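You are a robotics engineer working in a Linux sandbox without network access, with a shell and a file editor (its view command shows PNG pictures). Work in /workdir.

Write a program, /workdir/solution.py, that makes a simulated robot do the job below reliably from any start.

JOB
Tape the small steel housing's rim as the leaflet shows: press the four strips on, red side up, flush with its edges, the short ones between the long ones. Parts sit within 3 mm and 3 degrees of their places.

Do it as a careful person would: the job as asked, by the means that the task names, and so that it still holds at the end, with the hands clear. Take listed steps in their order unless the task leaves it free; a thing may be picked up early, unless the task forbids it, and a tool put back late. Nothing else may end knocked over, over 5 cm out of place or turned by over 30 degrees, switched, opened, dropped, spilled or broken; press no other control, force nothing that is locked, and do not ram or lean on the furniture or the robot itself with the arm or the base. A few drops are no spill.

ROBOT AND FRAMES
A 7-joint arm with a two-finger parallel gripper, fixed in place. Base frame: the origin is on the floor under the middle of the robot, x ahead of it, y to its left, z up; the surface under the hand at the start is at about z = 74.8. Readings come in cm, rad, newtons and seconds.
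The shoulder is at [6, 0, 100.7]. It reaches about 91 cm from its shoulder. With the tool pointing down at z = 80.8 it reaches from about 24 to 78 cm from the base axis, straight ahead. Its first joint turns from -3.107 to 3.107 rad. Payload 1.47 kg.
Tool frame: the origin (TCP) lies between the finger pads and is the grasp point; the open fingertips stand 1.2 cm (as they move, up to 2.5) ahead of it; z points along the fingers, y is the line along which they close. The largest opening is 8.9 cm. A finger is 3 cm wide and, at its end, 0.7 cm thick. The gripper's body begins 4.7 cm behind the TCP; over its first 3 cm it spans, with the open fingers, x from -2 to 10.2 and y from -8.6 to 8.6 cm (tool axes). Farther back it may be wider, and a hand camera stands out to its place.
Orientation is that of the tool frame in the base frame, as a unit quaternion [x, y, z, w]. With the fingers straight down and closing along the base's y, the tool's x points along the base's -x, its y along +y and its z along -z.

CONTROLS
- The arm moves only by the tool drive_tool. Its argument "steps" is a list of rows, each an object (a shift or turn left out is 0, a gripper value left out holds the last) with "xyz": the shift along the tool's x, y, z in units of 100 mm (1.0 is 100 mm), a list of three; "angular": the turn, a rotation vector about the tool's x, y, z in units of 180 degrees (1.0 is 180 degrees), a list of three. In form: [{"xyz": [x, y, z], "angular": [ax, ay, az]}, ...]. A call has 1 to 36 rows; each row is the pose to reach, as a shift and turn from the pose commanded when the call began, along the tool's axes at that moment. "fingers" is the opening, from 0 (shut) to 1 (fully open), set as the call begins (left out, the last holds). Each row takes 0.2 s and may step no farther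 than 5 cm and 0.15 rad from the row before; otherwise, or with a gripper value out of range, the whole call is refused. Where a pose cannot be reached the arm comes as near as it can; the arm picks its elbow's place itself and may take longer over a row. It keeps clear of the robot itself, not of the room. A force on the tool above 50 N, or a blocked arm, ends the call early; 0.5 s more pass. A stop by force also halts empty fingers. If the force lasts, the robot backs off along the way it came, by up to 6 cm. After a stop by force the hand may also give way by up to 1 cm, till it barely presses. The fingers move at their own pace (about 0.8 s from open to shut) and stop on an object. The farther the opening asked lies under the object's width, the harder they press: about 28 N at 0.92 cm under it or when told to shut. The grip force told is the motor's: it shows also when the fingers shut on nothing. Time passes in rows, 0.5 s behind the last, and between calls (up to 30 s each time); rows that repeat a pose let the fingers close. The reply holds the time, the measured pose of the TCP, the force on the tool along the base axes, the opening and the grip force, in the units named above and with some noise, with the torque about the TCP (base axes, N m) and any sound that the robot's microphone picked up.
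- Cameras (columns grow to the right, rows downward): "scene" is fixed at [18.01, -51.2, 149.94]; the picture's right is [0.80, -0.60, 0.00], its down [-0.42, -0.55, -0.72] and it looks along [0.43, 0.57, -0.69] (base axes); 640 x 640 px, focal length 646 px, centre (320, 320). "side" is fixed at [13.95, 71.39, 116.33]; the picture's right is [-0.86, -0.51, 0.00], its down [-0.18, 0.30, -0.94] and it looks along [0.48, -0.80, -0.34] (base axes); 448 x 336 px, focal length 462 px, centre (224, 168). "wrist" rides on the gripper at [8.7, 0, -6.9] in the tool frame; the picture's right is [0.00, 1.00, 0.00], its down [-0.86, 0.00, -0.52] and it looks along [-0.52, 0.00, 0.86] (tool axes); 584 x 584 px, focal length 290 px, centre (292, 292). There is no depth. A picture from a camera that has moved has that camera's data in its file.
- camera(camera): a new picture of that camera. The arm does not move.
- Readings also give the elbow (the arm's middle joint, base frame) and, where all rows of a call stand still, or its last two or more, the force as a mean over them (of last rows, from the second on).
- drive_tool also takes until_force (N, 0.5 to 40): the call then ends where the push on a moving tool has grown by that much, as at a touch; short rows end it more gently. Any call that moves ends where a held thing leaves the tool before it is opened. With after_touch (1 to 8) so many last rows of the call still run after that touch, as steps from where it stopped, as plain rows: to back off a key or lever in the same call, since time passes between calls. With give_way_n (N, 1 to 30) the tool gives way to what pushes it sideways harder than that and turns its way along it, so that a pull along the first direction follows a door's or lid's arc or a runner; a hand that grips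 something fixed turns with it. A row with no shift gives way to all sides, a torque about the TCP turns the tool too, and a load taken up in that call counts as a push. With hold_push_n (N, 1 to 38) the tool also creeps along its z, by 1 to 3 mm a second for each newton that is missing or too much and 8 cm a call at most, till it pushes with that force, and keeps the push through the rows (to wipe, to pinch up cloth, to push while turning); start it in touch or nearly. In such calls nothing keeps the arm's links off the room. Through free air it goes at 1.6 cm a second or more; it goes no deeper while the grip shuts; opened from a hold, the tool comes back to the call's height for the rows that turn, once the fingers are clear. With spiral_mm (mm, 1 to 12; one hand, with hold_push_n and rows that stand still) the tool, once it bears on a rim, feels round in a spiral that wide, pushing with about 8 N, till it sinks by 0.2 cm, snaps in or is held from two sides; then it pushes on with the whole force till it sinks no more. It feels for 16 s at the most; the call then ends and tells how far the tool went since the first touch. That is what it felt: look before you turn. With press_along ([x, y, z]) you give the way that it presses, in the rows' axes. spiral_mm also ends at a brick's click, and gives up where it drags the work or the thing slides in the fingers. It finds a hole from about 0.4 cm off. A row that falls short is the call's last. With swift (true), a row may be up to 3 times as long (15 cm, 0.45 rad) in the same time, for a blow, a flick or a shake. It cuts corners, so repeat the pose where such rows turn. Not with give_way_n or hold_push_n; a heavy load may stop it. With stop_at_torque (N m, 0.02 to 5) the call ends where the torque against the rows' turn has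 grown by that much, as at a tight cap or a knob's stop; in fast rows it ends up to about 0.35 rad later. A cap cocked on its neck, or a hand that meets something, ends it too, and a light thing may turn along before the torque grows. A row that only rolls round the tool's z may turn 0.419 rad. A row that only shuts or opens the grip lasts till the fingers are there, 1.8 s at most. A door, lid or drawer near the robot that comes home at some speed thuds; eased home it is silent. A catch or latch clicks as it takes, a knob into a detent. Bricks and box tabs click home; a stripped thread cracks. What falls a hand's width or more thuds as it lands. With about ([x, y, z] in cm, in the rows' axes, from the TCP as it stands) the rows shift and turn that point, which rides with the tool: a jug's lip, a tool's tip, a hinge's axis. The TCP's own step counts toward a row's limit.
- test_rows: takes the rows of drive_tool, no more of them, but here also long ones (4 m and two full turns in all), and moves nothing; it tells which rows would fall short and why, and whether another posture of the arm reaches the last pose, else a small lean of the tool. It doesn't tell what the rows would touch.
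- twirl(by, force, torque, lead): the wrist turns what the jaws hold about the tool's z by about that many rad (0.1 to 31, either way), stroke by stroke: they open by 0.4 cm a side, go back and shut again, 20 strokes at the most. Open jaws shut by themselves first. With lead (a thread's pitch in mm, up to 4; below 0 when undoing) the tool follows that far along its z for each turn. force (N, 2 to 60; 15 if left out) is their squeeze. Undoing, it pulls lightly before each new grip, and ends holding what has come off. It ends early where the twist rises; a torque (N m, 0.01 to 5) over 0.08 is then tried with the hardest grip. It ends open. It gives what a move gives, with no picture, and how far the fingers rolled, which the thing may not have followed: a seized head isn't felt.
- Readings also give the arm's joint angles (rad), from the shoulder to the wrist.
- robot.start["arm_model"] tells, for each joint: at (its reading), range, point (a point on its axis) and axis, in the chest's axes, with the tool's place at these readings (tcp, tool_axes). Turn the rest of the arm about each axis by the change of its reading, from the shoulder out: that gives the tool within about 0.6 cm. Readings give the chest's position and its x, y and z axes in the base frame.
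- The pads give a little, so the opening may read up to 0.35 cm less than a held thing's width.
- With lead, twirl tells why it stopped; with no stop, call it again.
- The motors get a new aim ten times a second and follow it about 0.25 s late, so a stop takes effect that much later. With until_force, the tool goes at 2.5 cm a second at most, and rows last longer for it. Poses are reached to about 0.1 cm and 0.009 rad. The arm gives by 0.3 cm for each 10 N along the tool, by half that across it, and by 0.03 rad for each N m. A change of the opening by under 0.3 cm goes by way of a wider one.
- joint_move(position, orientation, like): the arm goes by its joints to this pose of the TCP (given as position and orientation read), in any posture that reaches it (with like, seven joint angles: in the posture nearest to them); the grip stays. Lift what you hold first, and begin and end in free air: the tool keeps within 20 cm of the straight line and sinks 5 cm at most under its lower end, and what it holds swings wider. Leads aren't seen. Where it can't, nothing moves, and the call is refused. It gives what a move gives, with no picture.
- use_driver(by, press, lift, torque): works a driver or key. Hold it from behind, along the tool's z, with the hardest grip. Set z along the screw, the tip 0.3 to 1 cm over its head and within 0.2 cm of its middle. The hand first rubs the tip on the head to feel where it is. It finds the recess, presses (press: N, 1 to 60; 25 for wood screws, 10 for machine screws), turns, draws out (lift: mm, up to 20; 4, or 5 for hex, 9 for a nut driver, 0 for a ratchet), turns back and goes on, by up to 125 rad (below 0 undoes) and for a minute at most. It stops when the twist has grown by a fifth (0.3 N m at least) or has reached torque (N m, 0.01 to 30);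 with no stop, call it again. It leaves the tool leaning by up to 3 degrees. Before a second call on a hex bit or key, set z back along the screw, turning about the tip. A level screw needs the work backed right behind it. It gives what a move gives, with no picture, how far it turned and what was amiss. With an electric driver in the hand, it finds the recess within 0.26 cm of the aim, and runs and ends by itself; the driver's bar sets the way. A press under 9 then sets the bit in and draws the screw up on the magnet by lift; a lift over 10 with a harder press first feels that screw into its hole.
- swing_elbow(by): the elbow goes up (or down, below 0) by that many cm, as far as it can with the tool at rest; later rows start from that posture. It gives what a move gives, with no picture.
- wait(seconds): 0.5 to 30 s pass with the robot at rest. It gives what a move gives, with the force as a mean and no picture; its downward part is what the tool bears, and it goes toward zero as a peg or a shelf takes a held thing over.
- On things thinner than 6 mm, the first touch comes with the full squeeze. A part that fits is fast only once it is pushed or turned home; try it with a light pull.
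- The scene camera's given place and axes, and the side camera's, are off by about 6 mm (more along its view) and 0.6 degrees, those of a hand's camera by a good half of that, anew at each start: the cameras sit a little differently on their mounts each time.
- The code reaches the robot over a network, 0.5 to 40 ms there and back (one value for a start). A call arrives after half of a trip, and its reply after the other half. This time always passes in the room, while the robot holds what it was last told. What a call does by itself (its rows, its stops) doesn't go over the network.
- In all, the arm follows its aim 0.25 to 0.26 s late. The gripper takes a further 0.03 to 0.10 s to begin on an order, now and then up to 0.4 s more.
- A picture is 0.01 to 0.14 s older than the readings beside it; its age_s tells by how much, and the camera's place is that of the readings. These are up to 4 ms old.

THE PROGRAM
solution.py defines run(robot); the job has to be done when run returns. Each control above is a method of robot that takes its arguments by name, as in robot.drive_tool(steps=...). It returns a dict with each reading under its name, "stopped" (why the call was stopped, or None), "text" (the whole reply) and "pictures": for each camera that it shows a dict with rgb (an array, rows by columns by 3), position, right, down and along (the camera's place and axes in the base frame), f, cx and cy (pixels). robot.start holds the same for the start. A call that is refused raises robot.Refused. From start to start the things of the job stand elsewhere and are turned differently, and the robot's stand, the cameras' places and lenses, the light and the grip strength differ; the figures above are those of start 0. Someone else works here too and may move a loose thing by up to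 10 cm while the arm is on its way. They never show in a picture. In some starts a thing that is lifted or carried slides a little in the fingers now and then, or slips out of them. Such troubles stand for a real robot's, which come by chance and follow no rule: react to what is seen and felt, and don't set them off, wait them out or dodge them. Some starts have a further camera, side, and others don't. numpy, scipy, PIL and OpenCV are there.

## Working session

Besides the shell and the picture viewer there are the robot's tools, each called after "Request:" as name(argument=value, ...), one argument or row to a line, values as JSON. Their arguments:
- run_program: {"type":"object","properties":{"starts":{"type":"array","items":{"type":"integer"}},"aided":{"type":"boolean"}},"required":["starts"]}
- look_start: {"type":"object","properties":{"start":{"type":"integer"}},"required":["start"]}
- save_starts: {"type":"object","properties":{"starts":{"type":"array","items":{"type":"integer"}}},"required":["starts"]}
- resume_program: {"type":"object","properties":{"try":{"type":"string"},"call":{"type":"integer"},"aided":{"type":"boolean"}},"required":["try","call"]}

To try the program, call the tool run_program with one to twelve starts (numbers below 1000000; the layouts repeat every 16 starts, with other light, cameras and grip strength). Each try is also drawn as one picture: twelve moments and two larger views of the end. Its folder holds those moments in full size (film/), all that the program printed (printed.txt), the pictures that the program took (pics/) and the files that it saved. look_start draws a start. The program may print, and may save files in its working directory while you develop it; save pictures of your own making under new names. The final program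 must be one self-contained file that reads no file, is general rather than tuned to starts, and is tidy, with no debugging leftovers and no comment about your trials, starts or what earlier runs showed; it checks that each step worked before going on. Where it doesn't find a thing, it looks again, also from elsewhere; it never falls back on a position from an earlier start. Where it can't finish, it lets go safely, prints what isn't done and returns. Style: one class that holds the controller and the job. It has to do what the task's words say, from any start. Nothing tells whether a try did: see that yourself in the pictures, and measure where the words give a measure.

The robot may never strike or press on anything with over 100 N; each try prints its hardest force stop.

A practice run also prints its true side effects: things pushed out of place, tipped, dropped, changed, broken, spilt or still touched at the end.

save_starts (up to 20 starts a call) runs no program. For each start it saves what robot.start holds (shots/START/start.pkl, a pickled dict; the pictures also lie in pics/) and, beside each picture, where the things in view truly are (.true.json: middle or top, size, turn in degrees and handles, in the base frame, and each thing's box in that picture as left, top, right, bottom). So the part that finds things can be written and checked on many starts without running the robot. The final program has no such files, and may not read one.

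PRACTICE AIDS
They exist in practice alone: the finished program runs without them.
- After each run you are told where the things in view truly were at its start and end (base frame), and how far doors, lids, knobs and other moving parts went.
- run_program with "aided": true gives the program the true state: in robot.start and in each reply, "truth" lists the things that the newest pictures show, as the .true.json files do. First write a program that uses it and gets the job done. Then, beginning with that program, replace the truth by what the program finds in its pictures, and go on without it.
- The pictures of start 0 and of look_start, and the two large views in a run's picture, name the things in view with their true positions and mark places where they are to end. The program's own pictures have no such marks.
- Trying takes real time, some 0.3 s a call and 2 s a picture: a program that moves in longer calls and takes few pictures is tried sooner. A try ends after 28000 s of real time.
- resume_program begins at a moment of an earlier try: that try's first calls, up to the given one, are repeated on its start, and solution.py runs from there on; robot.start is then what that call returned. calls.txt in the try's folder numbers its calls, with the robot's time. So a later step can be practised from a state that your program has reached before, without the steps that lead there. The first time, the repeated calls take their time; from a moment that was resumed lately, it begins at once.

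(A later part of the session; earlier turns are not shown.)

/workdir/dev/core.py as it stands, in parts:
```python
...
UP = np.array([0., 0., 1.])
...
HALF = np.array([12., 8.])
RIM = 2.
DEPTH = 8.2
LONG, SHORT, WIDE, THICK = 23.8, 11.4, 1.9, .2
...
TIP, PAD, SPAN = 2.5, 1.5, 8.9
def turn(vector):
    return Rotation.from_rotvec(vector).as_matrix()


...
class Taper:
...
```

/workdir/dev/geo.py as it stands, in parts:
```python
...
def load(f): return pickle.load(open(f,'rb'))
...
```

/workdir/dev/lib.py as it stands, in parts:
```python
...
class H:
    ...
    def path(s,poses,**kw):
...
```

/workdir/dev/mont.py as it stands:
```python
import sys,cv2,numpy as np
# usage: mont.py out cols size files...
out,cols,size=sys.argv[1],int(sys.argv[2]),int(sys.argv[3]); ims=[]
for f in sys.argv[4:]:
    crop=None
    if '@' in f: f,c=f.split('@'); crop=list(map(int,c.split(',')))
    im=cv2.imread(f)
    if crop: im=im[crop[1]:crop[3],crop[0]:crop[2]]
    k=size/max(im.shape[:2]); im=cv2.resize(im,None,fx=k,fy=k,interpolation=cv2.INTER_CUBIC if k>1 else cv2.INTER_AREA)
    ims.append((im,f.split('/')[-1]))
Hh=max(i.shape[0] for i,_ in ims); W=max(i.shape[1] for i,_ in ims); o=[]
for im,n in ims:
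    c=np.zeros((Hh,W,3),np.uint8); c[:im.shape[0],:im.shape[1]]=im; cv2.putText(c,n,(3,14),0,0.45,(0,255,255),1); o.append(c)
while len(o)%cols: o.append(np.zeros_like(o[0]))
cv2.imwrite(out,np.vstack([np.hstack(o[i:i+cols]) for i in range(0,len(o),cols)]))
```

Request:
run_program(
  starts=[0,9,21,23,28,35,42],
  aided=true,
)

```text
start 0: the program ran to its end; ended at 44 s after 37 calls; force stops 0; side effects: none; picture: runs/022_start0/film.png
truly, at the start (base frame, cm): long foam tape strip middle [58.9, 25.1, 77.7], turned -90.0 degrees; long foam tape strip middle [64.9, 23.5, 77.7], turned -90.0 degrees; short foam tape strip middle [58.8, -27.5, 78.1], turned -91.0 degrees; short foam tape strip middle [64.8, -27.9, 78.1], turned -88.0 degrees; small steel housing middle [57.3, -4.7, 78.7], turned -90.0 degrees
truly, at the end (base frame, cm): long foam tape strip middle [58.9, 25.1, 77.7], turned -90.0 degrees; long foam tape strip middle [64.9, 23.5, 77.7], turned -90.0 degrees; short foam tape strip middle [58.8, -27.5, 78.1], turned -91.0 degrees; short foam tape strip middle [64.8, -27.9, 78.1], turned -88.0 degrees; small steel housing middle [57.3, -4.7, 78.7], turned -90.0 degrees; taping leaflet middle [88.0, -10.5, 87.3], turned -93.0 degrees; tape roll middle [88.8, -47.0, 77.0], turned -40.0 degrees; tape roll middle [88.8, -46.7, 75.0], turned -90.0 degrees

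start 9: the program ran to its end; ended at 44 s after 37 calls; force stops 0; side effects: none; picture: runs/022_start9/film.png
truly, at the start (base frame, cm): long foam tape strip middle [63.9, 15.1, 77.7], turned -90.0 degrees; long foam tape strip middle [69.9, 13.5, 77.7], turned -90.0 degrees; short foam tape strip middle [63.8, -37.5, 78.1], turned -91.0 degrees; short foam tape strip middle [69.8, -37.9, 78.1], turned -89.0 degrees; small steel housing middle [62.3, -14.7, 78.7], turned -90.0 degrees
truly, at the end (base frame, cm): long foam tape strip middle [63.9, 15.1, 77.7], turned -90.0 degrees; long foam tape strip middle [69.9, 13.5, 77.7], turned -90.0 degrees; short foam tape strip middle [63.8, -37.5, 78.1], turned -91.0 degrees; short foam tape strip middle [69.8, -37.9, 78.1], turned -89.0 degrees; small steel housing middle [62.3, -14.7, 78.7], turned -90.0 degrees; taping leaflet middle [88.2, -12.0, 87.3], turned -101.0 degrees; tape roll middle [93.8, -57.0, 77.0], turned -40.0 degrees; tape roll middle [93.8, -56.7, 75.0], turned -90.0 degrees

start 21: the program ran to its end; ended at 44 s after 37 calls; force stops 0; side effects: none; picture: runs/022_start21/film.png
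truly, at the start (base frame, cm): long foam tape strip middle [63.9, 20.1, 77.7], turned -90.0 degrees; long foam tape strip middle [69.9, 18.5, 77.7], turned -90.0 degrees; short foam tape strip middle [63.8, -32.5, 78.1], turned -91.0 degrees; short foam tape strip middle [69.8, -32.9, 78.1], turned -88.0 degrees; small steel housing middle [62.3, -9.7, 78.7], turned -90.0 degrees
truly, at the end (base frame, cm): long foam tape strip middle [63.9, 20.1, 77.7], turned -90.0 degrees; long foam tape strip middle [69.9, 18.5, 77.7], turned -90.0 degrees; short foam tape strip middle [63.8, -32.5, 78.1], turned -91.0 degrees; short foam tape strip middle [69.8, -32.9, 78.1], turned -88.0 degrees; small steel housing middle [62.3, -9.7, 78.7], turned -90.0 degrees; taping leaflet middle [87.3, -18.8, 87.3], turned -82.0 degrees; tape roll middle [93.8, -52.0, 77.0], turned -40.0 degrees; tape roll middle [93.8, -51.7, 75.0], turned -90.0 degrees

start 23: the program ran to its end; ended at 43 s after 37 calls; force stops 0; side effects: none; picture: runs/022_start23/film.png
truly, at the start (base frame, cm): long foam tape strip middle [58.9, 20.1, 77.7], turned -90.0 degrees; long foam tape strip middle [64.9, 18.5, 77.7], turned -90.0 degrees; short foam tape strip middle [58.8, -32.5, 78.1], turned -91.0 degrees; short foam tape strip middle [64.8, -32.9, 78.1], turned -88.0 degrees; small steel housing middle [57.3, -9.7, 78.7], turned -90.0 degrees
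truly, at the end (base frame, cm): long foam tape strip middle [58.9, 20.1, 77.7], turned -90.0 degrees; long foam tape strip middle [64.9, 18.5, 77.7], turned -90.0 degrees; short foam tape strip middle [58.8, -32.5, 78.1], turned -91.0 degrees; short foam tape strip middle [64.8, -32.9, 78.1], turned -88.0 degrees; small steel housing middle [57.3, -9.7, 78.7], turned -90.0 degrees; taping leaflet middle [89.0, -17.2, 87.3], turned -93.0 degrees; tape roll middle [88.8, -52.0, 77.0], turned -40.0 degrees; tape roll middle [88.8, -51.7, 75.0], turned -90.0 degrees

start 28: the program ran to its end; ended at 44 s after 37 calls; force stops 0; side effects: none; picture: runs/022_start28/film.png
truly, at the start (base frame, cm): long foam tape strip middle [58.9, 20.1, 77.7], turned -90.0 degrees; long foam tape strip middle [64.9, 18.5, 77.7], turned -90.0 degrees; short foam tape strip middle [58.8, -32.5, 78.1], turned -91.0 degrees; short foam tape strip middle [64.8, -32.9, 78.1], turned -89.0 degrees; small steel housing middle [57.3, -9.7, 78.7], turned -90.0 degrees
truly, at the end (base frame, cm): long foam tape strip middle [58.9, 20.1, 77.7], turned -90.0 degrees; long foam tape strip middle [64.9, 18.5, 77.7], turned -90.0 degrees; short foam tape strip middle [58.8, -32.5, 78.1], turned -91.0 degrees; short foam tape strip middle [64.8, -32.9, 78.1], turned -89.0 degrees; small steel housing middle [57.3, -9.7, 78.7], turned -90.0 degrees; taping leaflet middle [87.0, -19.2, 87.3], turned -90.0 degrees; tape roll middle [88.8, -52.0, 77.0], turned -40.0 degrees; tape roll middle [88.8, -51.7, 75.0], turned -90.0 degrees

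start 35: the program ran to its end; ended at 44 s after 37 calls; force stops 0; side effects: none; picture: runs/022_start35/film.png
truly, at the start (base frame, cm): long foam tape strip middle [63.9, 20.1, 77.7], turned -90.0 degrees; long foam tape strip middle [69.9, 18.5, 77.7], turned -90.0 degrees; short foam tape strip middle [63.8, -32.5, 78.1], turned -91.0 degrees; short foam tape strip middle [69.8, -32.9, 78.1], turned -88.0 degrees; small steel housing middle [62.3, -9.7, 78.7], turned -90.0 degrees
truly, at the end (base frame, cm): long foam tape strip middle [63.9, 20.1, 77.7], turned -90.0 degrees; long foam tape strip middle [69.9, 18.5, 77.7], turned -90.0 degrees; short foam tape strip middle [63.8, -32.5, 78.1], turned -91.0 degrees; short foam tape strip middle [69.8, -32.9, 78.1], turned -88.0 degrees; small steel housing middle [62.3, -9.7, 78.7], turned -90.0 degrees; taping leaflet middle [87.4, 0.1, 87.3], turned -86.0 degrees; tape roll middle [93.8, -52.0, 77.0], turned -40.0 degrees; tape roll middle [93.8, -51.7, 75.0], turned -90.0 degrees

start 42: the program ran to its end; ended at 43 s after 37 calls; force stops 0; side effects: none; picture: runs/022_start42/film.png
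truly, at the start (base frame, cm): long foam tape strip middle [63.9, 30.1, 77.7], turned -90.0 degrees; long foam tape strip middle [69.9, 28.5, 77.7], turned -90.0 degrees; short foam tape strip middle [63.8, -22.5, 78.1], turned -91.0 degrees; short foam tape strip middle [69.8, -22.9, 78.1], turned -88.0 degrees; small steel housing middle [62.3, 0.3, 78.7], turned -90.0 degrees
truly, at the end (base frame, cm): long foam tape strip middle [63.9, 30.1, 77.7], turned -90.0 degrees; long foam tape strip middle [69.9, 28.5, 77.7], turned -90.0 degrees; short foam tape strip middle [63.8, -22.5, 78.1], turned -91.0 degrees; short foam tape strip middle [69.8, -22.9, 78.1], turned -88.0 degrees; small steel housing middle [62.3, 0.3, 78.7], turned -90.0 degrees; taping leaflet middle [89.2, 2.5, 87.3], turned -103.0 degrees; tape roll middle [93.8, -42.0, 77.0], turned -40.0 degrees; tape roll middle [93.8, -41.7, 75.0], turned -90.0 degrees
```

```bash
cd /workdir; python3 dev/mont.py v.png 6 320 $(ls runs/021_start14/pics/*wrist.png | tail -17)
```

```text
(no output)
```

View /workdir/v.png

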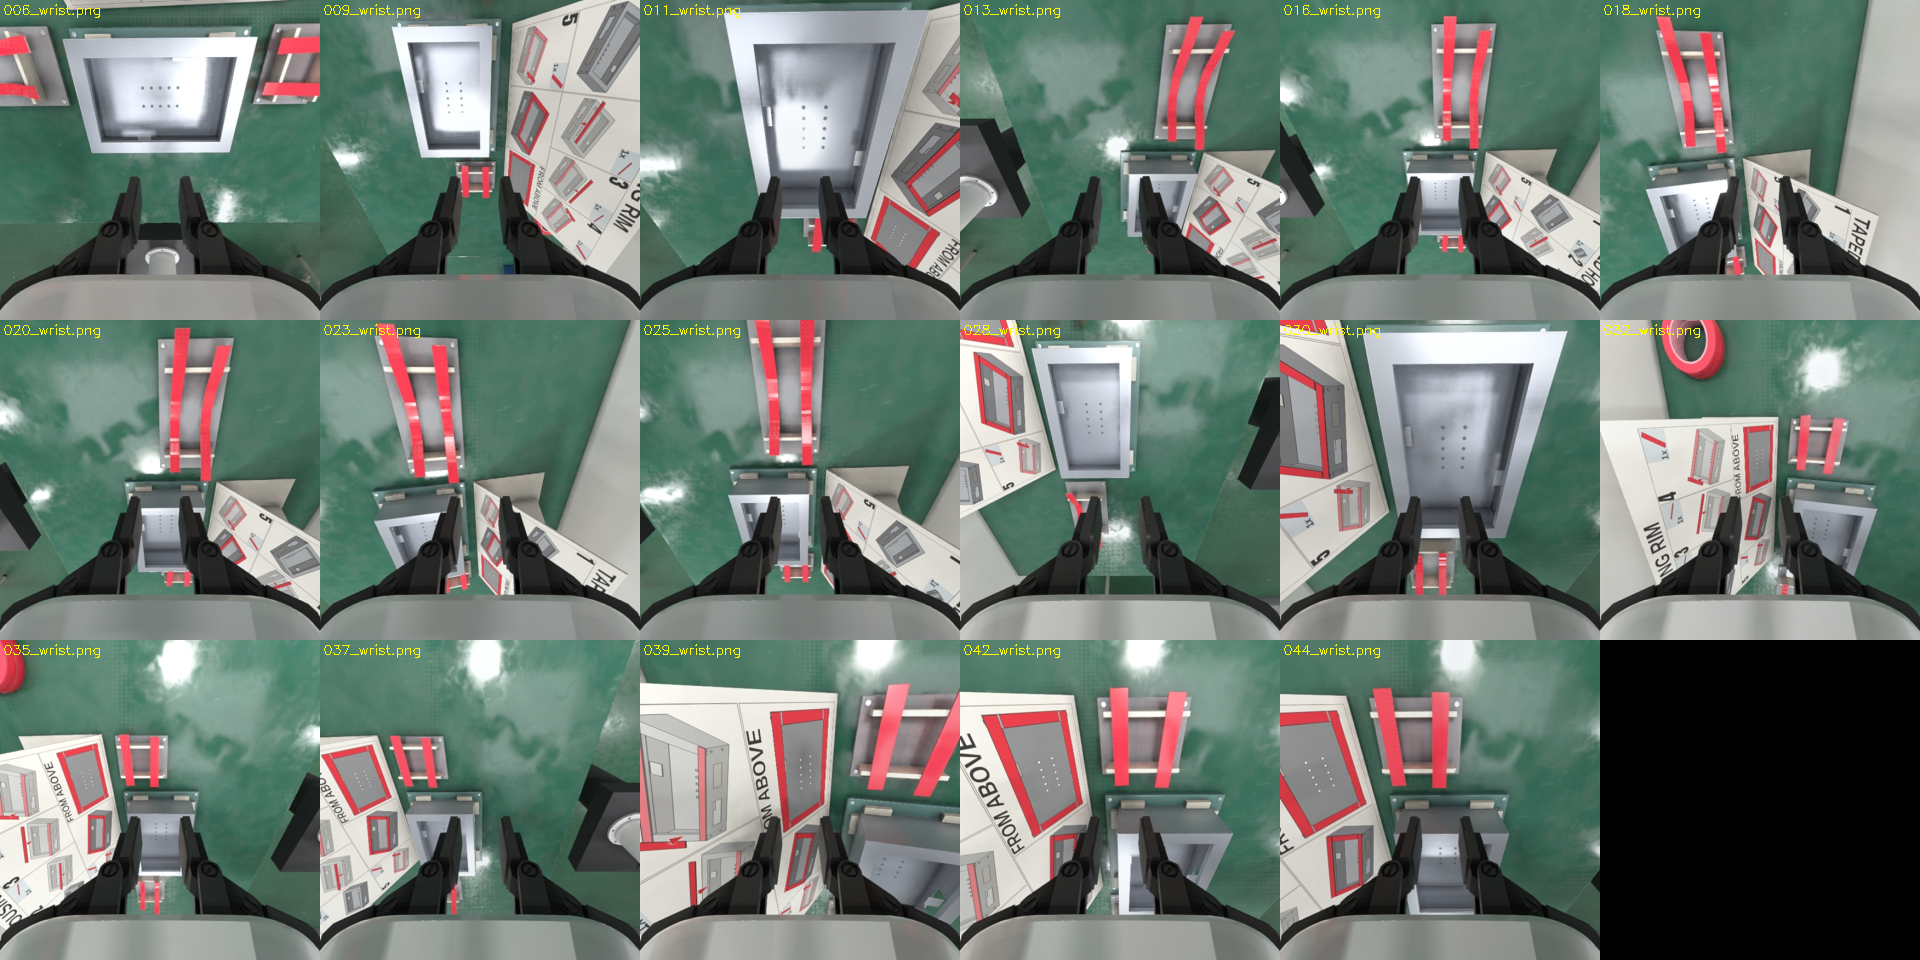

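```bash
cd /workdir; cat >> dev/core.py <<'E'

    def camera(self, view, mount=None):
        mount = self.mount if mount is None else mount
        return view.eye + view.axes @ mount[:3], view.axes @ turn(mount[3:])

    def project(self, view, points, mount=None):
        eye, axes = self.camera(view, mount)
        local = (points - eye) @ axes
        return view.centre + view.focal * local[..., :2] / np.maximum(local[..., 2:], .1)

    def finger_row(self, view):
        position, axes = view.tool
        return self.project(view, position + axes @ [PAD + .5, 0., TIP])[1]

    def trace(self, view, image, outline, reach):
        points, tangents, outward = outline
        at = self.project(view, points)
        along = self.project(view, points + .05 * tangents) - at
        along /= np.linalg.norm(along, axis=1, keepdims=True) + 1e-9
        normal = along[:, ::-1] * [1, -1]
        spread = np.sum((self.project(view, points + .05 * outward) - at) * normal, axis=1) / .05
        normal *= np.sign(spread)[:, None]
        limit = np.maximum(reach * abs(spread), 2.)
        offsets = np.arange(-np.ceil(min(limit.max(), 30)) - 1.5, np.ceil(min(limit.max(), 30)) + 2, .5)
        grid = (at[:, None, None] + offsets[:, None, None] * normal[:, None, None]
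                + np.arange(-2, 3)[:, None] * along[:, None, None])
        profile = cv2.remap(image, grid.reshape(len(at), -1, 2).astype(np.float32), None, cv2.INTER_CUBIC,
                            borderMode=cv2.BORDER_REPLICATE)
        profile = profile.reshape(len(at), len(offsets), 5, -1).mean(axis=2)
        fall = profile[:, :-2] - profile[:, 2:]
        fall = fall[..., 0] if image.ndim == 2 else np.linalg.norm(fall, axis=2)
        offsets = offsets[2:-2]
        before, here, after = fall[:, :-2], fall[:, 1:-1], fall[:, 2:]
        peaks = (here >= before) & (here > after) & (here > 4) & (abs(offsets) <= limit[:, None])
        merit = peaks * np.sqrt(abs(here)) * (1 - .6 * (offsets / limit[:, None]) ** 2)
        pick = np.arange(len(at)), merit.argmax(axis=1)
        bend = np.minimum((before - 2 * here + after)[pick], -1e-6)
        shift = offsets[pick[1]] + .25 * (before - after)[pick] / bend
        seen = (at > 4).all(axis=1) & (at[:, 0] < image.shape[1] - 4) & (at[:, 1] < self.finger_row(view))
        return SimpleNamespace(pixel=at + shift[:, None] * normal, normal=normal, shift=shift, seen=seen,
                               found=seen & peaks[pick], strength=here[pick])

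    @staticmethod
    def rim_outline(housing):
        rows = []
        for half, side in ((HALF, 1), (HALF - RIM, -1)):
            for axis in (0, 1):
                tangent, outward = np.eye(3)[axis], np.eye(3)[1 - axis]
                rows += [(run * tangent + sign * half[1 - axis] * outward, tangent, side * sign * outward)
                         for sign in (-1, 1) for run in np.linspace(.6 - half[axis], half[axis] - .6, 24)]
        points, tangents, outward = np.array(rows).transpose(1, 0, 2) @ turn(housing[3] * UP).T
        return points + housing[:3], tangents, outward

    def fit_housing(self, views, housing, reaches, height=None):
        images = [cv2.GaussianBlur(view.rgb.astype(np.float32), (0, 0), .7) for view in views]
        for reach in reaches:
            edges = [self.trace(view, image, self.rim_outline(housing), reach) for view, image in zip(views, images)]

            def misfit(values):
                points = self.rim_outline(values[:4])[0]
                errors = [np.sum((self.project(view, points, values[4:]) - edge.pixel) * edge.normal, 1)[edge.found]
                          for view, edge in zip(views, edges)]
                errors = np.concatenate(errors)
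                scale = .3 + 3 * reach
                errors = np.sign(errors) * scale * np.sqrt(np.log1p((errors / scale) ** 2))
                return np.r_[errors, values[4:] / [.3, .3, .6, .005, .005, .005],
                             0 if height is None else 500 * (values[2] - height)]

            values = least_squares(misfit, np.r_[housing, self.mount], x_scale='jac', max_nfev=20).x
            housing, self.mount = values[:4], values[4:]
        edges = [self.trace(view, image, self.rim_outline(housing), .1) for view, image in zip(views, images)]
        self.edges = edges
        agree = sum(np.sum(edge.found & (abs(edge.shift) < 1.2)) for edge in edges)
        return housing, agree / max(1, sum(edge.seen.sum() for edge in edges))
E
cat > dev/t_fit.py <<'E'
import sys,glob,pickle,time; sys.path.insert(0,'dev')
from core import *
np.set_printoptions(precision=3,suppress=True,linewidth=200)
def blank():
    h=Taper.__new__(Taper); h.mount=np.zeros(6); return h
def data(f):
    d=pickle.load(open(f,'rb')); return d,{k:SimpleNamespace(**v[0]) for k,v in d.items() if k!='c'}
if __name__=='__main__':
  rng=np.random.default_rng(0)
  for f in sorted(glob.glob('runs/02[12]*/data.pkl')):
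    d,V=data(f); c=d['c']; vs=[V[f'h{i}'] for i in range(5)]
    for rep in range(2):
        h=blank(); t=time.time(); g=np.r_[c,np.pi/2]+rng.uniform(-1,1,4)*[.6,.6,1.,.035]
        g,q0=h.fit_housing(vs[:1],g,(1.,.6,.3))
        g,q=h.fit_housing(vs,g,(.9,.5,.25,.12,.1),None if rep else 82.2)
        print(f[5:16],g[:3]-c,round(np.degrees(g[3]),2),h.mount[:3],np.degrees(h.mount[3:]),round(q0,2),round(q,2),round(time.time()-t,1))
    print('   med shift',[np.round([np.median(e.shift[k*24:k*24+24][e.found[k*24:k*24+24]]) if e.found[k*24:k*24+24].any() else np.nan for k in range(8)],1) for e in h.edges[:3]])
E
python3 dev/t_fit.py
```

```text
021_start14 [ 0.126 -0.003 -0.   ] 89.92 [ 0.104  0.141 -0.459] [ 0.181 -0.473  0.362] 0.99 0.98 2.1
021_start14 [ 0.125 -0.003 -0.212] 89.92 [ 0.105  0.031 -0.278] [ 0.18  -0.475  0.362] 0.99 0.98 1.3
   med shift [array([ 0.6, -0.1,  0.5,  0.5,  0. ,  0.4,  0.3,  0.3]), array([ 0.2,  0.2,  0.4, -0.4,  0.1,  0.3,  0.2,  0.7]), array([ 0.1,  0.4,  nan,  0.3,  0.5, -0.1,  nan,  0.1])]
022_start0/ [-0.043  0.16   0.   ] 89.97 [-0.209 -0.296  0.982] [-0.278  0.111  0.239] 0.99 0.96 1.8
022_start0/ [-0.043  0.157  0.5  ] 89.96 [-0.208 -0.04   0.554] [-0.285  0.108  0.243] 0.99 0.96 2.4
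   med shift [array([-0.1,  0.2, -0. ,  0.6,  0.3, -0. ,  0.4, -0. ]), array([ 0.1,  0.1, -0. ,  0.4,  0.1,  0.1,  0.6,  0.1]), array([ 0.2, -0.2,  nan,  nan,  0.2,  0.4,  nan,  2.3])]
022_start21 [-0.008  0.162  0.   ] 89.78 [-0.104 -0.077 -0.07 ] [-0.006  0.394  0.297] 0.97 0.98 1.6
022_start21 [-0.01   0.162  0.088] 89.77 [-0.112 -0.035 -0.145] [-0.014  0.411  0.319] 0.97 0.98 1.3
   med shift [array([0.3, 0.2, 0.2, 0.6, 0.3, 0.4, 0.8, 0.3]), array([0.2, 0.3, 0.6, 0.2, 0.1, 0.1, 0.4, 0.2]), array([0.2, 0.1, nan, 0.1, 0.6, 0.2, nan, 0.3])]
022_start23 [ 0.011 -0.03  -0.   ] 90.28 [0.186 0.052 0.172] [ 0.115 -0.145 -0.019] 1.0 0.99 1.3
022_start23 [ 0.011 -0.03  -0.039] 90.28 [0.186 0.032 0.205] [ 0.115 -0.144 -0.02 ] 1.0 0.99 1.3
   med shift [array([-0.3,  0.1,  0.1,  0.5,  0.4,  0.1,  0.4,  0.2]), array([ 0. ,  0.3,  0.1,  0.4,  0.3,  0. ,  0.7, -0. ]), array([ 0.7, -0.1,  nan,  0.1, -0.1,  0.4,  nan,  0.3])]
022_start28 [-0.115 -0.022  0.   ] 89.72 [-0.064  0.066 -0.157] [ 0.209 -0.288  0.192] 0.99 0.98 1.2
022_start28 [-0.115 -0.022  0.023] 89.72 [-0.064  0.078 -0.176] [ 0.209 -0.289  0.191] 0.99 0.98 1.6
   med shift [array([ 0.5,  0.2,  0.7,  0.4, -0.2,  0.5,  0.2,  0.6]), array([-0.2,  0.6,  0.7, -0.1,  0.7,  0.1,  0.6,  0.4]), array([0.4, 0.2, nan, 0.1, 0.4, 0.2, nan, 0.1])]
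022_start35 [ 0.03  -0.049  0.   ] 90.14 [ 0.112 -0.202 -0.403] [-0.072 -0.169 -0.214] 0.99 0.97 2.3
022_start35 [ 0.026 -0.05   0.109] 90.14 [ 0.101 -0.147 -0.496] [-0.075 -0.141 -0.197] 0.99 0.97 2.9
   med shift [array([ 0.3, -0.2,  0.4,  0.2, -0.1,  0.4,  0.2,  0.4]), array([0.2, 0.3, 0.4, 0.1, 0.1, 0.1, 0.3, 0.1]), array([ 0.4,  0.9,  nan,  0.1,  0.3, -0.6,  nan,  0.3])]
022_start42 [0.037 0.115 0.   ] 89.92 [0.078 0.094 0.354] [0.255 0.014 0.08 ] 1.0 0.98 2.0
022_start42 [0.038 0.116 0.233] 89.93 [0.079 0.216 0.154] [0.257 0.016 0.073] 1.0 0.98 2.2
   med shift [array([-0.1,  0.1,  0. ,  0.2,  0.2,  0.1,  0.5,  0.3]), array([0. , 0.1, 0.1, 0.1, 0.1, 0.1, 0. , 0.3]), array([ 0.3, -0. ,  nan,  nan,  0.1,  0.1,  nan, -0. ])]
022_start9/ [ 0.024  0.066 -0.   ] 89.77 [0.345 0.15  0.04 ] [-0.097 -0.303 -0.06 ] 0.99 0.99 2.0
022_start9/ [ 0.026  0.066 -0.089] 89.78 [0.353 0.107 0.116] [-0.09  -0.321 -0.079] 0.99 0.99 2.2
   med shift [array([ 0.1,  0.1,  0.3,  0.3,  0.2, -0.1,  0.2,  0.3]), array([ 0.2,  0.3,  0.4, -0. ,  0.1,  0.1,  0.2,  0.2]), array([ 0.3,  0. ,  nan,  0.1,  0.1,  0. ,  nan, -0.1])]
```

```bash
cd /workdir; python3 - <<'E'
s=open('dev/core.py').read()
s=s.replace("""                errors = [np.sum((self.project(view, points, values[4:]) - edge.pixel) * edge.normal, 1)[edge.found]
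                          for view, edge in zip(views, edges)]
                errors = np.concatenate(errors)
                scale = .3 + 3 * reach
                errors = np.sign(errors) * scale * np.sqrt(np.log1p((errors / scale) ** 2))
                return np.r_[errors, values[4:] / [.3, .3, .6, .005, .005, .005],
                             0 if height is None else 500 * (values[2] - height)]

            values = least_squares(misfit, np.r_[housing, self.mount], x_scale='jac', max_nfev=20).x
            housing, self.mount = values[:4], values[4:]""","""                return np.r_[self.errors(views, edges, points, reach, values[10], values[4:10]),
                             values[4:] / [.3, .3, .6, .005, .005, .005, .3],
                             0 if height is None else 500 * (values[2] - height)]

            values = least_squares(misfit, np.r_[housing, self.mount, 0], x_scale='jac', max_nfev=20).x
            housing, self.mount = values[:4], values[4:10]""")
s=s.replace("""    @staticmethod
    def rim_outline""","""    def errors(self, views, edges, points, reach, bloom, mount=None):
        errors = np.concatenate([np.sum((self.project(view, points, mount) - edge.pixel) * edge.normal, 1)[edge.found]
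                                 for view, edge in zip(views, edges)]) + bloom
        scale = .3 + 3 * reach
        return np.sign(errors) * scale * np.sqrt(np.log1p((errors / scale) ** 2))

    @staticmethod
    def rim_outline""")
s+='''
    def local(self, points):
        return (points - self.housing[:3]) @ turn(self.housing[3] * UP)

    def world(self, points):
        return self.housing[:3] + np.asarray(points, float) @ turn(self.housing[3] * UP).T

    def hidden(self, view, points):
        eye, points = self.local(self.camera(view)[0]), self.local(points)
        way = (eye - points) * (np.maximum(-points[:, 2], 0) / (eye[2] - points[:, 2]))[:, None]
        over = [(abs(points + share * way)[:, :2] < HALF + .1).all(axis=1) for share in np.linspace(0, 1, 8)]
        through = (abs(points + way)[:, :2] < HALF - RIM - .1).all(axis=1)
        return (points[:, 2] < -.4) & np.any(over, axis=0) & ~(over[0] & through)

    @staticmethod
    def red(view):
        rgb = cv2.GaussianBlur(view.rgb.astype(np.float32), (0, 0), .7)
        mask = rgb[..., 0] - rgb[..., 1:].max(axis=2) > .3 * (rgb[..., 0] + 20)
        return rgb[..., 0] - rgb[..., 1], mask.astype(np.uint8)

    @staticmethod
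    def chain(strip):
        heading, roll, slopes = strip.shape[3], strip.shape[4], strip.shape[5:]
        axes = turn(heading * UP) @ turn([roll, 0, 0])
        links = np.cos(slopes)[:, None] * axes[:, 0] + np.sin(slopes)[:, None] * axes[:, 2]
        nodes = np.vstack([np.zeros(3), np.cumsum(links, axis=0)]) * strip.length / len(links)
        return nodes - nodes[len(links) // 2] + strip.shape[:3], links, axes[:, 1]

    def strip_outline(self, strip):
        nodes, links, side = self.chain(strip)
        spine = np.concatenate([nodes[:-1] + share * np.diff(nodes, axis=0) for share in (.15, .38, .62, .85)])
        tips = np.concatenate([nodes[[0, -1]] + share * WIDE * side for share in (-.25, 0, .25)])
        points = np.vstack([spine + side * WIDE / 2, spine - side * WIDE / 2, tips])
        tangents = np.vstack([np.tile(links, (8, 1)), np.tile(side, (6, 1))])
        outward = np.vstack([np.repeat([side, -side], len(spine), axis=0), np.tile([-links[0], links[-1]], (3, 1))])
        return points, tangents, outward

    def fit_strip(self, views, strip, reaches=(.9, .6, .3, .15)):
        images = [self.red(view)[0] for view in views]

        def outlines(reach):
            outline = self.strip_outline(strip)
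            edges = [self.trace(view, image, outline, reach) for view, image in zip(views, images)]
            for view, edge in zip(views, edges):
                edge.seen &= ~self.hidden(view, outline[0])
                edge.found &= edge.seen & (edge.strength > 10)
            return edges

        for reach in reaches:
            edges, before = outlines(reach), strip.shape

            def misfit(values):
                points = self.strip_outline(SimpleNamespace(length=strip.length, shape=values[:-1]))[0]
                return np.r_[self.errors(views, edges, points, reach, values[-1]), values[-1] / .3, 5 * values[4],
                             2 * np.diff(values[5:-1]), .5 * (values[:-1] - before)]

            shape = least_squares(misfit, np.r_[before, 0], x_scale='jac', max_nfev=12).x[:-1]
            strip = SimpleNamespace(length=strip.length, shape=shape)
        edges = outlines(.1)
        good = np.array([edge.found & (abs(edge.shift) < 1.5) for edge in edges])
        seen = np.array([edge.seen for edge in edges])
        ends = [(good[:, end::2].sum(), seen[:, end::2].sum()) for end in (-6, -5)]
        strip.match = min([good.sum() / max(seen.sum(), 1)] + [(hit + 2) / (count + 2) + .3 for hit, count in ends])
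        strip.share = np.mean(good.sum(axis=0) >= min(2, len(views)))
        strip.ends = [hit > 1 for hit, _ in ends]
        return strip

    def red_points(self, views, spot):
        grid = np.arange(-24, 24.1, .4)
        levels = self.housing[2] + np.arange(-DEPTH - 1.5, 4.5, .3)
        cores = []
        for view in views:
            mask = cv2.morphologyEx(self.red(view)[1], cv2.MORPH_CLOSE, np.ones((5, 5)))
            core = cv2.distanceTransform(mask, cv2.DIST_L2, 3)
            core[int(self.finger_row(view)):] = -1
            cores.append(core)
        points, weights = [], []
        for level in levels:
            plane = np.stack(np.meshgrid(grid + spot[0], grid + spot[1], [level]), axis=-1)[:, :, 0]
            depths = []
            for view, core in zip(views, cores):
                eye, axes = self.camera(view)
                pixels = self.project(view, plane).astype(np.float32)
                depth = cv2.remap(core, pixels, None, cv2.INTER_NEAREST, borderValue=-1)
                depths.append(depth * ((plane - eye) @ axes[:, 2]) / view.focal)
            likely = np.sum(np.array(depths) > .35, axis=0) >= 2
            plane, depths = plane[likely], np.array(depths)[:, likely]
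            unknown = (depths < 0) | [self.hidden(view, plane) for view in views]
            depth = np.where(unknown, 9, depths).min(axis=0)
            keep = (depth > .35) & (np.sum(~unknown, axis=0) >= 2)
            points.append(plane[keep])
            weights.append(np.minimum(depth[keep], 1) ** 3)
        return np.vstack(points), np.concatenate(weights)

    @staticmethod
    def densest_run(points, weights):
        best = 0, None
        for heading in np.radians(np.arange(0, 180, 3)):
            plan = points @ turn(heading * UP)
            cells = ((plan - plan.min(axis=0))[:, :2] / [1, .4]).astype(int)
            density = np.zeros(cells.max(axis=0) + 1)
            np.add.at(density, tuple(cells.T), weights)
            density = cv2.blur(np.sqrt(density), (3, 13), borderType=cv2.BORDER_CONSTANT)
            if density.max() > best[0]:
                best = density.max(), cells - np.unravel_index(density.argmax(), density.shape)
        cells = best[1]
        band = abs(cells[:, 1]) <= 3
        filled = np.unique(cells[band, 0])
        runs = np.split(filled, np.flatnonzero(np.diff(filled) > 4) + 1)
        return band & np.isin(cells[:, 0], min(runs, key=lambda run: abs(run).min()))

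    @staticmethod
    def guesses(points, weights):
        middle = np.average(points, axis=0, weights=weights)
        axis = np.linalg.eigh(np.cov(points.T, aweights=weights))[1][:, -1]
        bins = np.floor((points - middle) @ axis / 1.5)
        spine = np.array([np.average(points[bins == k], axis=0, weights=weights[bins == k]) for k in np.unique(bins)])
        if len(spine) < 4:
            return []
        spine[1:-1] = (spine[:-2] + 2 * spine[1:-1] + spine[2:]) / 4
        flat = np.linalg.eigh(np.cov(spine[:, :2].T))[1][:, -1]
        flat = np.r_[flat * np.sign(flat @ axis[:2] + 1e-9), 0]
        outs = [(spine[end] - spine[inner]) / np.linalg.norm(spine[end] - spine[inner]) for end, inner in ((0, 2), (-1, -3))]
        spine = np.vstack([spine[0] + 30 * outs[0], spine, spine[-1] + 30 * outs[1]])
        arc = np.r_[0, np.cumsum(np.linalg.norm(np.diff(spine, axis=0), axis=1))]
        first, last = arc[1] - .9, arc[-2] + .9
        strips = []
        for length in (LONG, SHORT):
            spare = length - (last - first)
            if -4 < spare < .65 * length:
                for start in first - spare * np.array([.5] if abs(spare) < 1 else [.5, 0, 1]):
                    stations = start + np.linspace(0, length, round(length / 3) + 1)
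                    nodes = np.column_stack([np.interp(stations, arc, spine[:, k]) for k in range(3)])
                    links = np.diff(nodes, axis=0)
                    strips.append(SimpleNamespace(length=length, shape=np.r_[
                        nodes[len(links) // 2], np.arctan2(flat[1], flat[0]), 0, np.arctan2(links[:, 2], links @ flat)]))
        return strips

    def find_strips(self, views, spot):
        points, weights = self.red_points(views, spot)
        strips = []
        for _ in range(6):
            if len(points) < 30:
                break
            run = self.densest_run(points, weights)
            if run.sum() > 20:
                fits = [self.fit_strip(views, guess) for guess in self.guesses(points[run], weights[run])]
                strips += sorted(fits, key=lambda fit: -fit.match - .3 * fit.share)[:1]
            points, weights = points[~run], weights[~run]
        return strips
'''
open('dev/core.py','w').write(s)
E
cat > dev/t_strip.py <<'E'
import sys; sys.path.insert(0,'dev')
from t_fit import *
def overlay(h,views,strips,name):
    ims=[]
    for v in views:
        im=cv2.resize(v.rgb[:400,:,::-1],None,fx=1,fy=1).copy()
        for s in strips:
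            for p in h.project(v,h.strip_outline(s)[0]): cv2.circle(im,tuple(np.round(p).astype(int).tolist()),1,(0,255,0) if s.match>.7 else (255,0,0),-1)
        ims.append(im)
    cv2.imwrite(name,np.hstack(ims))
if __name__=='__main__':
  for f in sorted(glob.glob('runs/02[12]*/data.pkl'))[:int(sys.argv[1])]:
    d,V=data(f); c=d['c']; vs=[V[f'h{i}'] for i in range(5)]
    h=blank(); g,q=h.fit_housing(vs,np.r_[c,np.pi/2],(.9,.5,.25,.12,.1),82.2); h.housing=g
    print(f[5:16],g[:3]-c,round(np.degrees(g[3]),2),q)
    for k,spot in (('l',[0,27,0]),('m',[7.6,28,0]),('s',[0,-27,0]),('t',[7.5,-23,0])):
        vs=[V[f'{k}{i}'] for i in range(3)]; t=time.time(); S=h.find_strips(vs,c+spot); print('  ',k,round(time.time()-t,1))
        for s in S:
            n=h.chain(s)[0]; print('      ',s.length,round(s.match,2),round(s.share,2),*np.array(s.ends)*1,(n[1:]+n[:-1]).mean(0)/2-c*[1,1,0],s.shape[2].round(2),np.degrees(s.shape[3:]).round(1))
        overlay(h,vs,S,f'/tmp/o_{f[9:16].strip("/")}_{k}.png')
E
python3 dev/t_strip.py 3
```

```text
021_start14 [ 0.124 -0.004 -0.   ] 89.97 0.9848675914249685
   l 1.1
       23.8 1.0 1.0 1 1 [ 1.698 29.743 77.33 ] 75.01 [ 89.5  -0.1 -30.3 -38.2 -26.1  -4.6  19.9  36.2  32.7  24.6]
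       23.8 1.0 1.0 1 1 [ 7.675 28.166 77.381] 75.03 [-89.6   0.1 -29.7 -38.9 -25.7  -4.9  20.4  36.5  33.1  25.3]
   m 0.4
   s 11.8
       11.4 1.0 1.0 1 1 [  7.577 -23.254  78.136] 78.12 [-88.5   1.   -1.9  -0.2   0.8  -2. ]
       11.4 1.0 1.0 1 1 [  1.584 -22.825  78.119] 78.09 [88.4  0.8 -0.1 -0.4  1.4 -1.1]
       11.4 0.4 0.21 1 0 [ 24.283 -39.403  80.325] 79.93 [-61.3 -14.7 -53.2 -46.5 -33.4 -10.3]
       11.4 0.66 0.68 1 1 [ 17.193 -26.059  79.232] 79.23 [-113.3  -13.4   85.9   91.9   93.1   92.8]
       23.8 0.37 0.27 0 1 [22.204 -9.476 74.53 ] 76.31 [-149.    -6.8   61.3   42.1   49.8   50.4   20.6    1.    -2.9    3.6]
       11.4 0.33 0.13 0 0 [ 22.152 -36.732  84.381] 84.35 [-20.    3.  -55.7 -67.  -61.5 -60. ]
   t 11.5
       11.4 1.0 1.0 1 1 [  1.608 -22.851  78.198] 78.19 [-91.6  -2.4   0.2  -0.6  -0.3   0. ]
       11.4 0.99 1.0 1 1 [  7.607 -23.236  78.148] 78.12 [-88.5  -1.7  -1.6  -0.4   0.6  -0.5]
       23.8 0.38 0.36 0 0 [ 21.402 -25.614  72.526] 72.44 [-177.4   -0.3   48.9   51.9   57.1   70.9   84.    65.5   47.7   40.8]
       11.4 0.72 0.42 0 1 [ 19.218 -21.001  82.699] 82.7 [-89.1 -19.8   0.3   0.7   0.6   0.7]
022_start0/ [-0.044  0.161  0.   ] 89.96 0.9558823529411765
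   l 1.7
       23.8 1.0 1.0 1 1 [ 1.531 29.923 77.308] 75.0 [ 89.5   0.  -29.4 -37.6 -26.3  -4.2  19.9  36.   32.9  25.2]
       23.8 1.0 1.0 1 1 [ 7.532 28.339 77.28 ] 74.96 [-89.6  -0.1 -29.1 -39.  -25.6  -4.8  20.2  35.3  32.6  24.8]
   m 2.6
       23.8 1.0 0.93 0 1 [ 1.529 29.89  77.311] 74.95 [-90.5  -0.1 -24.  -32.3 -36.3 -20.9   5.5  25.9  38.8  28.9]
       23.8 1.0 1.0 1 1 [ 7.523 28.346 77.298] 74.97 [-89.6  -0.1 -29.9 -38.6 -26.3  -4.7  20.   35.8  32.   25.8]
   s 15.6
       11.4 1.0 1.0 1 1 [  7.477 -23.021  78.149] 78.14 [-88.5   1.1  -1.4  -0.3   0.7  -2. ]
       11.4 1.0 1.0 1 1 [  1.477 -22.626  78.116] 78.1 [88.5  1.   0.1 -0.2  0.8  0.2]
       23.8 0.44 0.27 0 0 [ 21.521 -18.973  78.275] 77.09 [-104.6  -14.5   10.8   11.5    9.4    9.5   11.2   52.7   85.5   89.5]
       11.4 0.46 0.13 1 0 [ 24.158 -37.706  81.374] 80.98 [-76.6  -8.9 -59.6 -50.1 -34.1 -22.2]
       11.4 0.66 0.63 1 1 [ 23.376 -24.059  79.611] 79.61 [-113.8  -15.1   86.8   91.7   92.    92.8]
       11.4 0.57 0.66 0 0 [ 23.501 -11.518  79.078] 79.08 [-90.   -7.5  79.8  75.8  75.7  77.9]
   t 15.5
       11.4 1.0 1.0 1 1 [  1.427 -22.644  78.158] 78.15 [-91.5  -2.2   0.2  -0.5  -0.    0.4]
       11.4 1.0 1.0 1 1 [  7.432 -23.045  78.157] 78.14 [91.5  1.   1.4 -1.   0.   1.7]
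       23.8 0.41 0.07 1 0 [ 29.243 -22.637  72.274] 70.56 [-172.2   -0.5   29.5   22.2    1.8   -3.1   28.3   53.7   56.1   52.8]
       11.4 0.48 0.37 0 0 [ 21.564 -17.15   76.559] 76.54 [100.2  23.9  13.   12.8  14.6  11. ]
022_start21 [-0.012  0.162  0.   ] 89.78 0.9798994974874372
   l 2.1
       23.8 1.0 1.0 1 1 [ 1.58  29.895 77.293] 75.01 [ 89.3  -0.1 -29.8 -37.6 -26.3  -4.1  19.1  35.5  33.   24.1]
       23.8 0.99 1.0 1 1 [ 7.584 28.269 77.266] 74.96 [-89.8  -0.1 -28.5 -38.6 -25.5  -4.3  20.   35.9  32.9  26. ]
   m 1.9
       23.8 1.0 1.0 1 1 [ 1.581 29.927 77.357] 75.03 [-90.7   0.1 -24.4 -32.7 -35.9 -20.2   4.7  26.   38.2  31.2]
   s 10.2
       11.4 1.0 1.0 1 1 [  1.49  -22.616  78.032] 78.01 [88.3  1.4  0.4 -0.3  0.7  1.3]
       11.4 0.48 0.74 0 1 [  7.462 -20.957  77.924] 78.03 [-88.7   1.3  21.5  -1.2   0.3  -0.1]
       23.8 0.29 0.13 0 0 [ 26.413 -42.818  75.369] 74.5 [-78.2  16.9 -55.2 -54.5 -70.3 -63.5 -33.1 -36.6 -39.1 -40.2]
       23.8 0.51 0.34 0 1 [ 21.952 -17.66   81.109] 82.64 [-82.3 -18.9  26.3  52.5  44.5  20.5   0.2   0.2  -0.4   2.3]
       23.8 0.42 0.3 0 1 [ 19.809 -12.924  76.267] 78.99 [-107.7  -27.5   57.6   60.9   62.9   28.9  -12.9  -71.9   13.2   24.6]
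   t 12.0
       11.4 1.0 1.0 1 1 [  1.447 -22.656  78.147] 78.1 [-91.7  -4.3  -0.3  -0.7   1.3   0.8]
       11.4 0.99 1.0 1 1 [  7.443 -23.067  78.086] 78.06 [-88.7  -2.   -1.6  -0.6   0.4  -1.2]
       23.8 0.36 0.06 1 1 [ 27.047 -28.708  76.655] 76.67 [178.9   5.2  97.1  79.7  47.3  38.8  38.   49.6  75.9  63. ]
       23.8 0.51 0.4 0 0 [ 22.069 -19.095  80.371] 82.97 [ 97.9  10.3  -0.1   0.3  -0.    0.5 -47.8 -84.7 -82.4 -85.9]
       11.4 0.55 0.53 1 0 [ 19.326 -16.12   77.928] 77.94 [ 148.7    7.9  -74.6  -73.6  -75.4 -106.3]
```

```bash
cd /workdir; cat > dev/t_dbg.py <<'E'
import sys; sys.path.insert(0,'dev')
from t_strip import *
import matplotlib; matplotlib.use('Agg'); import matplotlib.pyplot as plt
fig,ax=plt.subplots(3,3,figsize=(15,11))
for r,(f,k,spot) in enumerate((('runs/021_start14','m',[7.6,28,0]),('runs/022_start21','m',[7.6,28,0]),('runs/022_start21','s',[0,-27,0]))):
    d,V=data(f+'/data.pkl'); c=d['c']; h=blank(); h.housing,q=h.fit_housing([V[f'h{i}'] for i in range(5)],np.r_[c,np.pi/2],(.9,.5,.25,.12,.1),82.2)
    vs=[V[f'{k}{i}'] for i in range(3)]; print([v.eye-c for v in vs]); P,w=h.red_points(vs,c+spot)
    for a,(i,j) in zip(ax[r],((0,1),(1,2),(0,2))): a.scatter(P[:,i],P[:,j],c=w,s=4); a.set_aspect('equal')
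plt.tight_layout(); plt.savefig('v.png',dpi=80)
E
python3 dev/t_dbg.py
```

```text
Traceback (most recent call last):
  File "/workdir/dev/t_dbg.py", line 3, in <module>
    import matplotlib; matplotlib.use('Agg'); import matplotlib.pyplot as plt
    ^^^^^^^^^^^^^^^^^
ModuleNotFoundError: No module named 'matplotlib'
```

View /workdir/v.png

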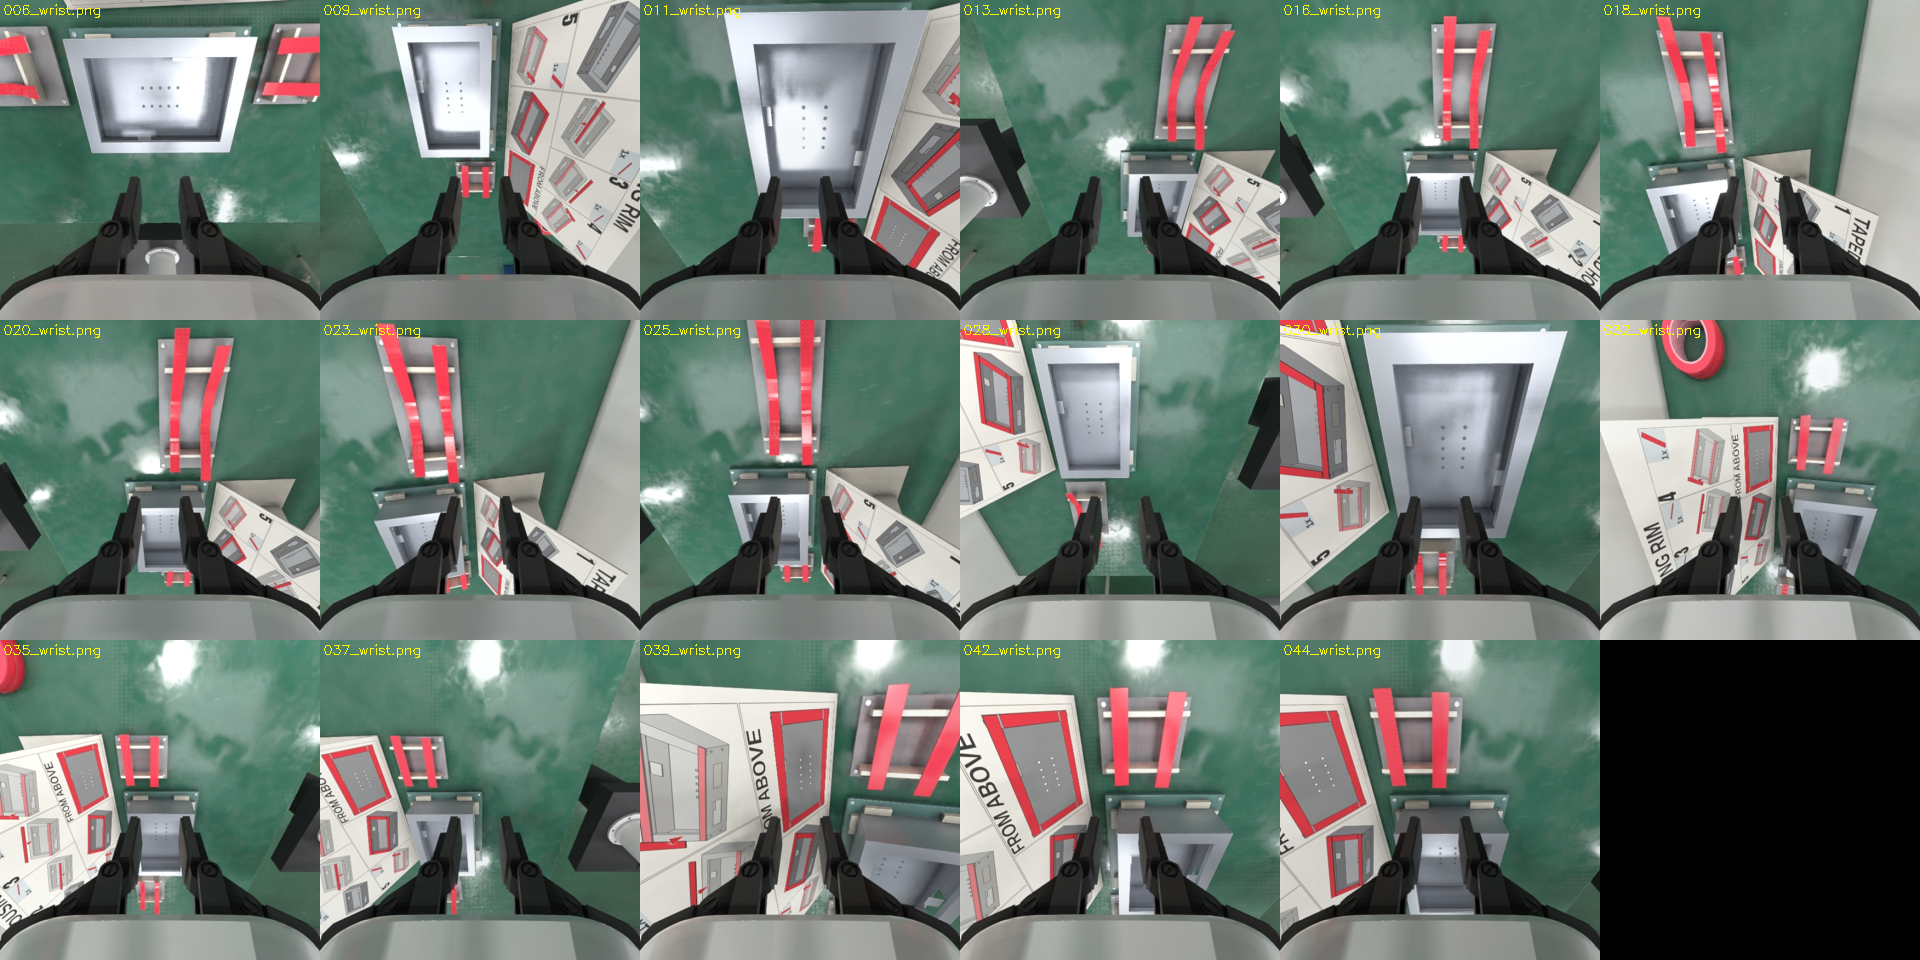

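```bash
cd /workdir; cat > dev/t_dbg.py <<'E'
import sys; sys.path.insert(0,'dev')
from t_strip import *
def scat(P,w,c):
    ims=[]
    for i,j in ((1,0),(1,2),(0,2)):
        im=np.zeros((240,400,3),np.uint8)
        for p,k in sorted(zip((P-c).tolist(),w),key=lambda t:t[1]): cv2.circle(im,(int(200+p[i]*10),int(120-p[j]*10)),1,(255*(1-k),255*k,255*k),-1)
        ims.append(im)
    return np.hstack(ims)
if __name__=='__main__':
  rows=[]
  for r,(f,k,spot) in enumerate((('runs/021_start14','m',[7.6,28,-4]),('runs/022_start21','m',[7.6,28,-4]),('runs/022_start21','s',[7,-25,-4]))):
    d,V=data(f+'/data.pkl'); c=d['c']; h=blank(); h.housing,q=h.fit_housing([V[f'h{i}'] for i in range(5)],np.r_[c,np.pi/2],(.9,.5,.25,.12,.1),82.2)
    vs=[V[f'{k}{i}'] for i in range(3)]; print([v.eye-c for v in vs]); P,w=h.red_points(vs,c+spot); rows.append(scat(P,w,c+spot))
  cv2.imwrite('v.png',np.vstack(rows))
E
python3 dev/t_dbg.py
```

```text
[array([-1.24, 34.19, 25.03]), array([ 7.64, 33.99, 24.92]), array([ 6.5 , 30.43, 25.09])]
[array([-1.54, 34.04, 25.22]), array([ 7.8 , 34.42, 24.95]), array([ 8.67, 32.27, 24.88])]
[array([  9.45, -23.43,  30.75]), array([  0.28, -34.29,  30.05]), array([-10.21, -33.97,  29.85])]
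```

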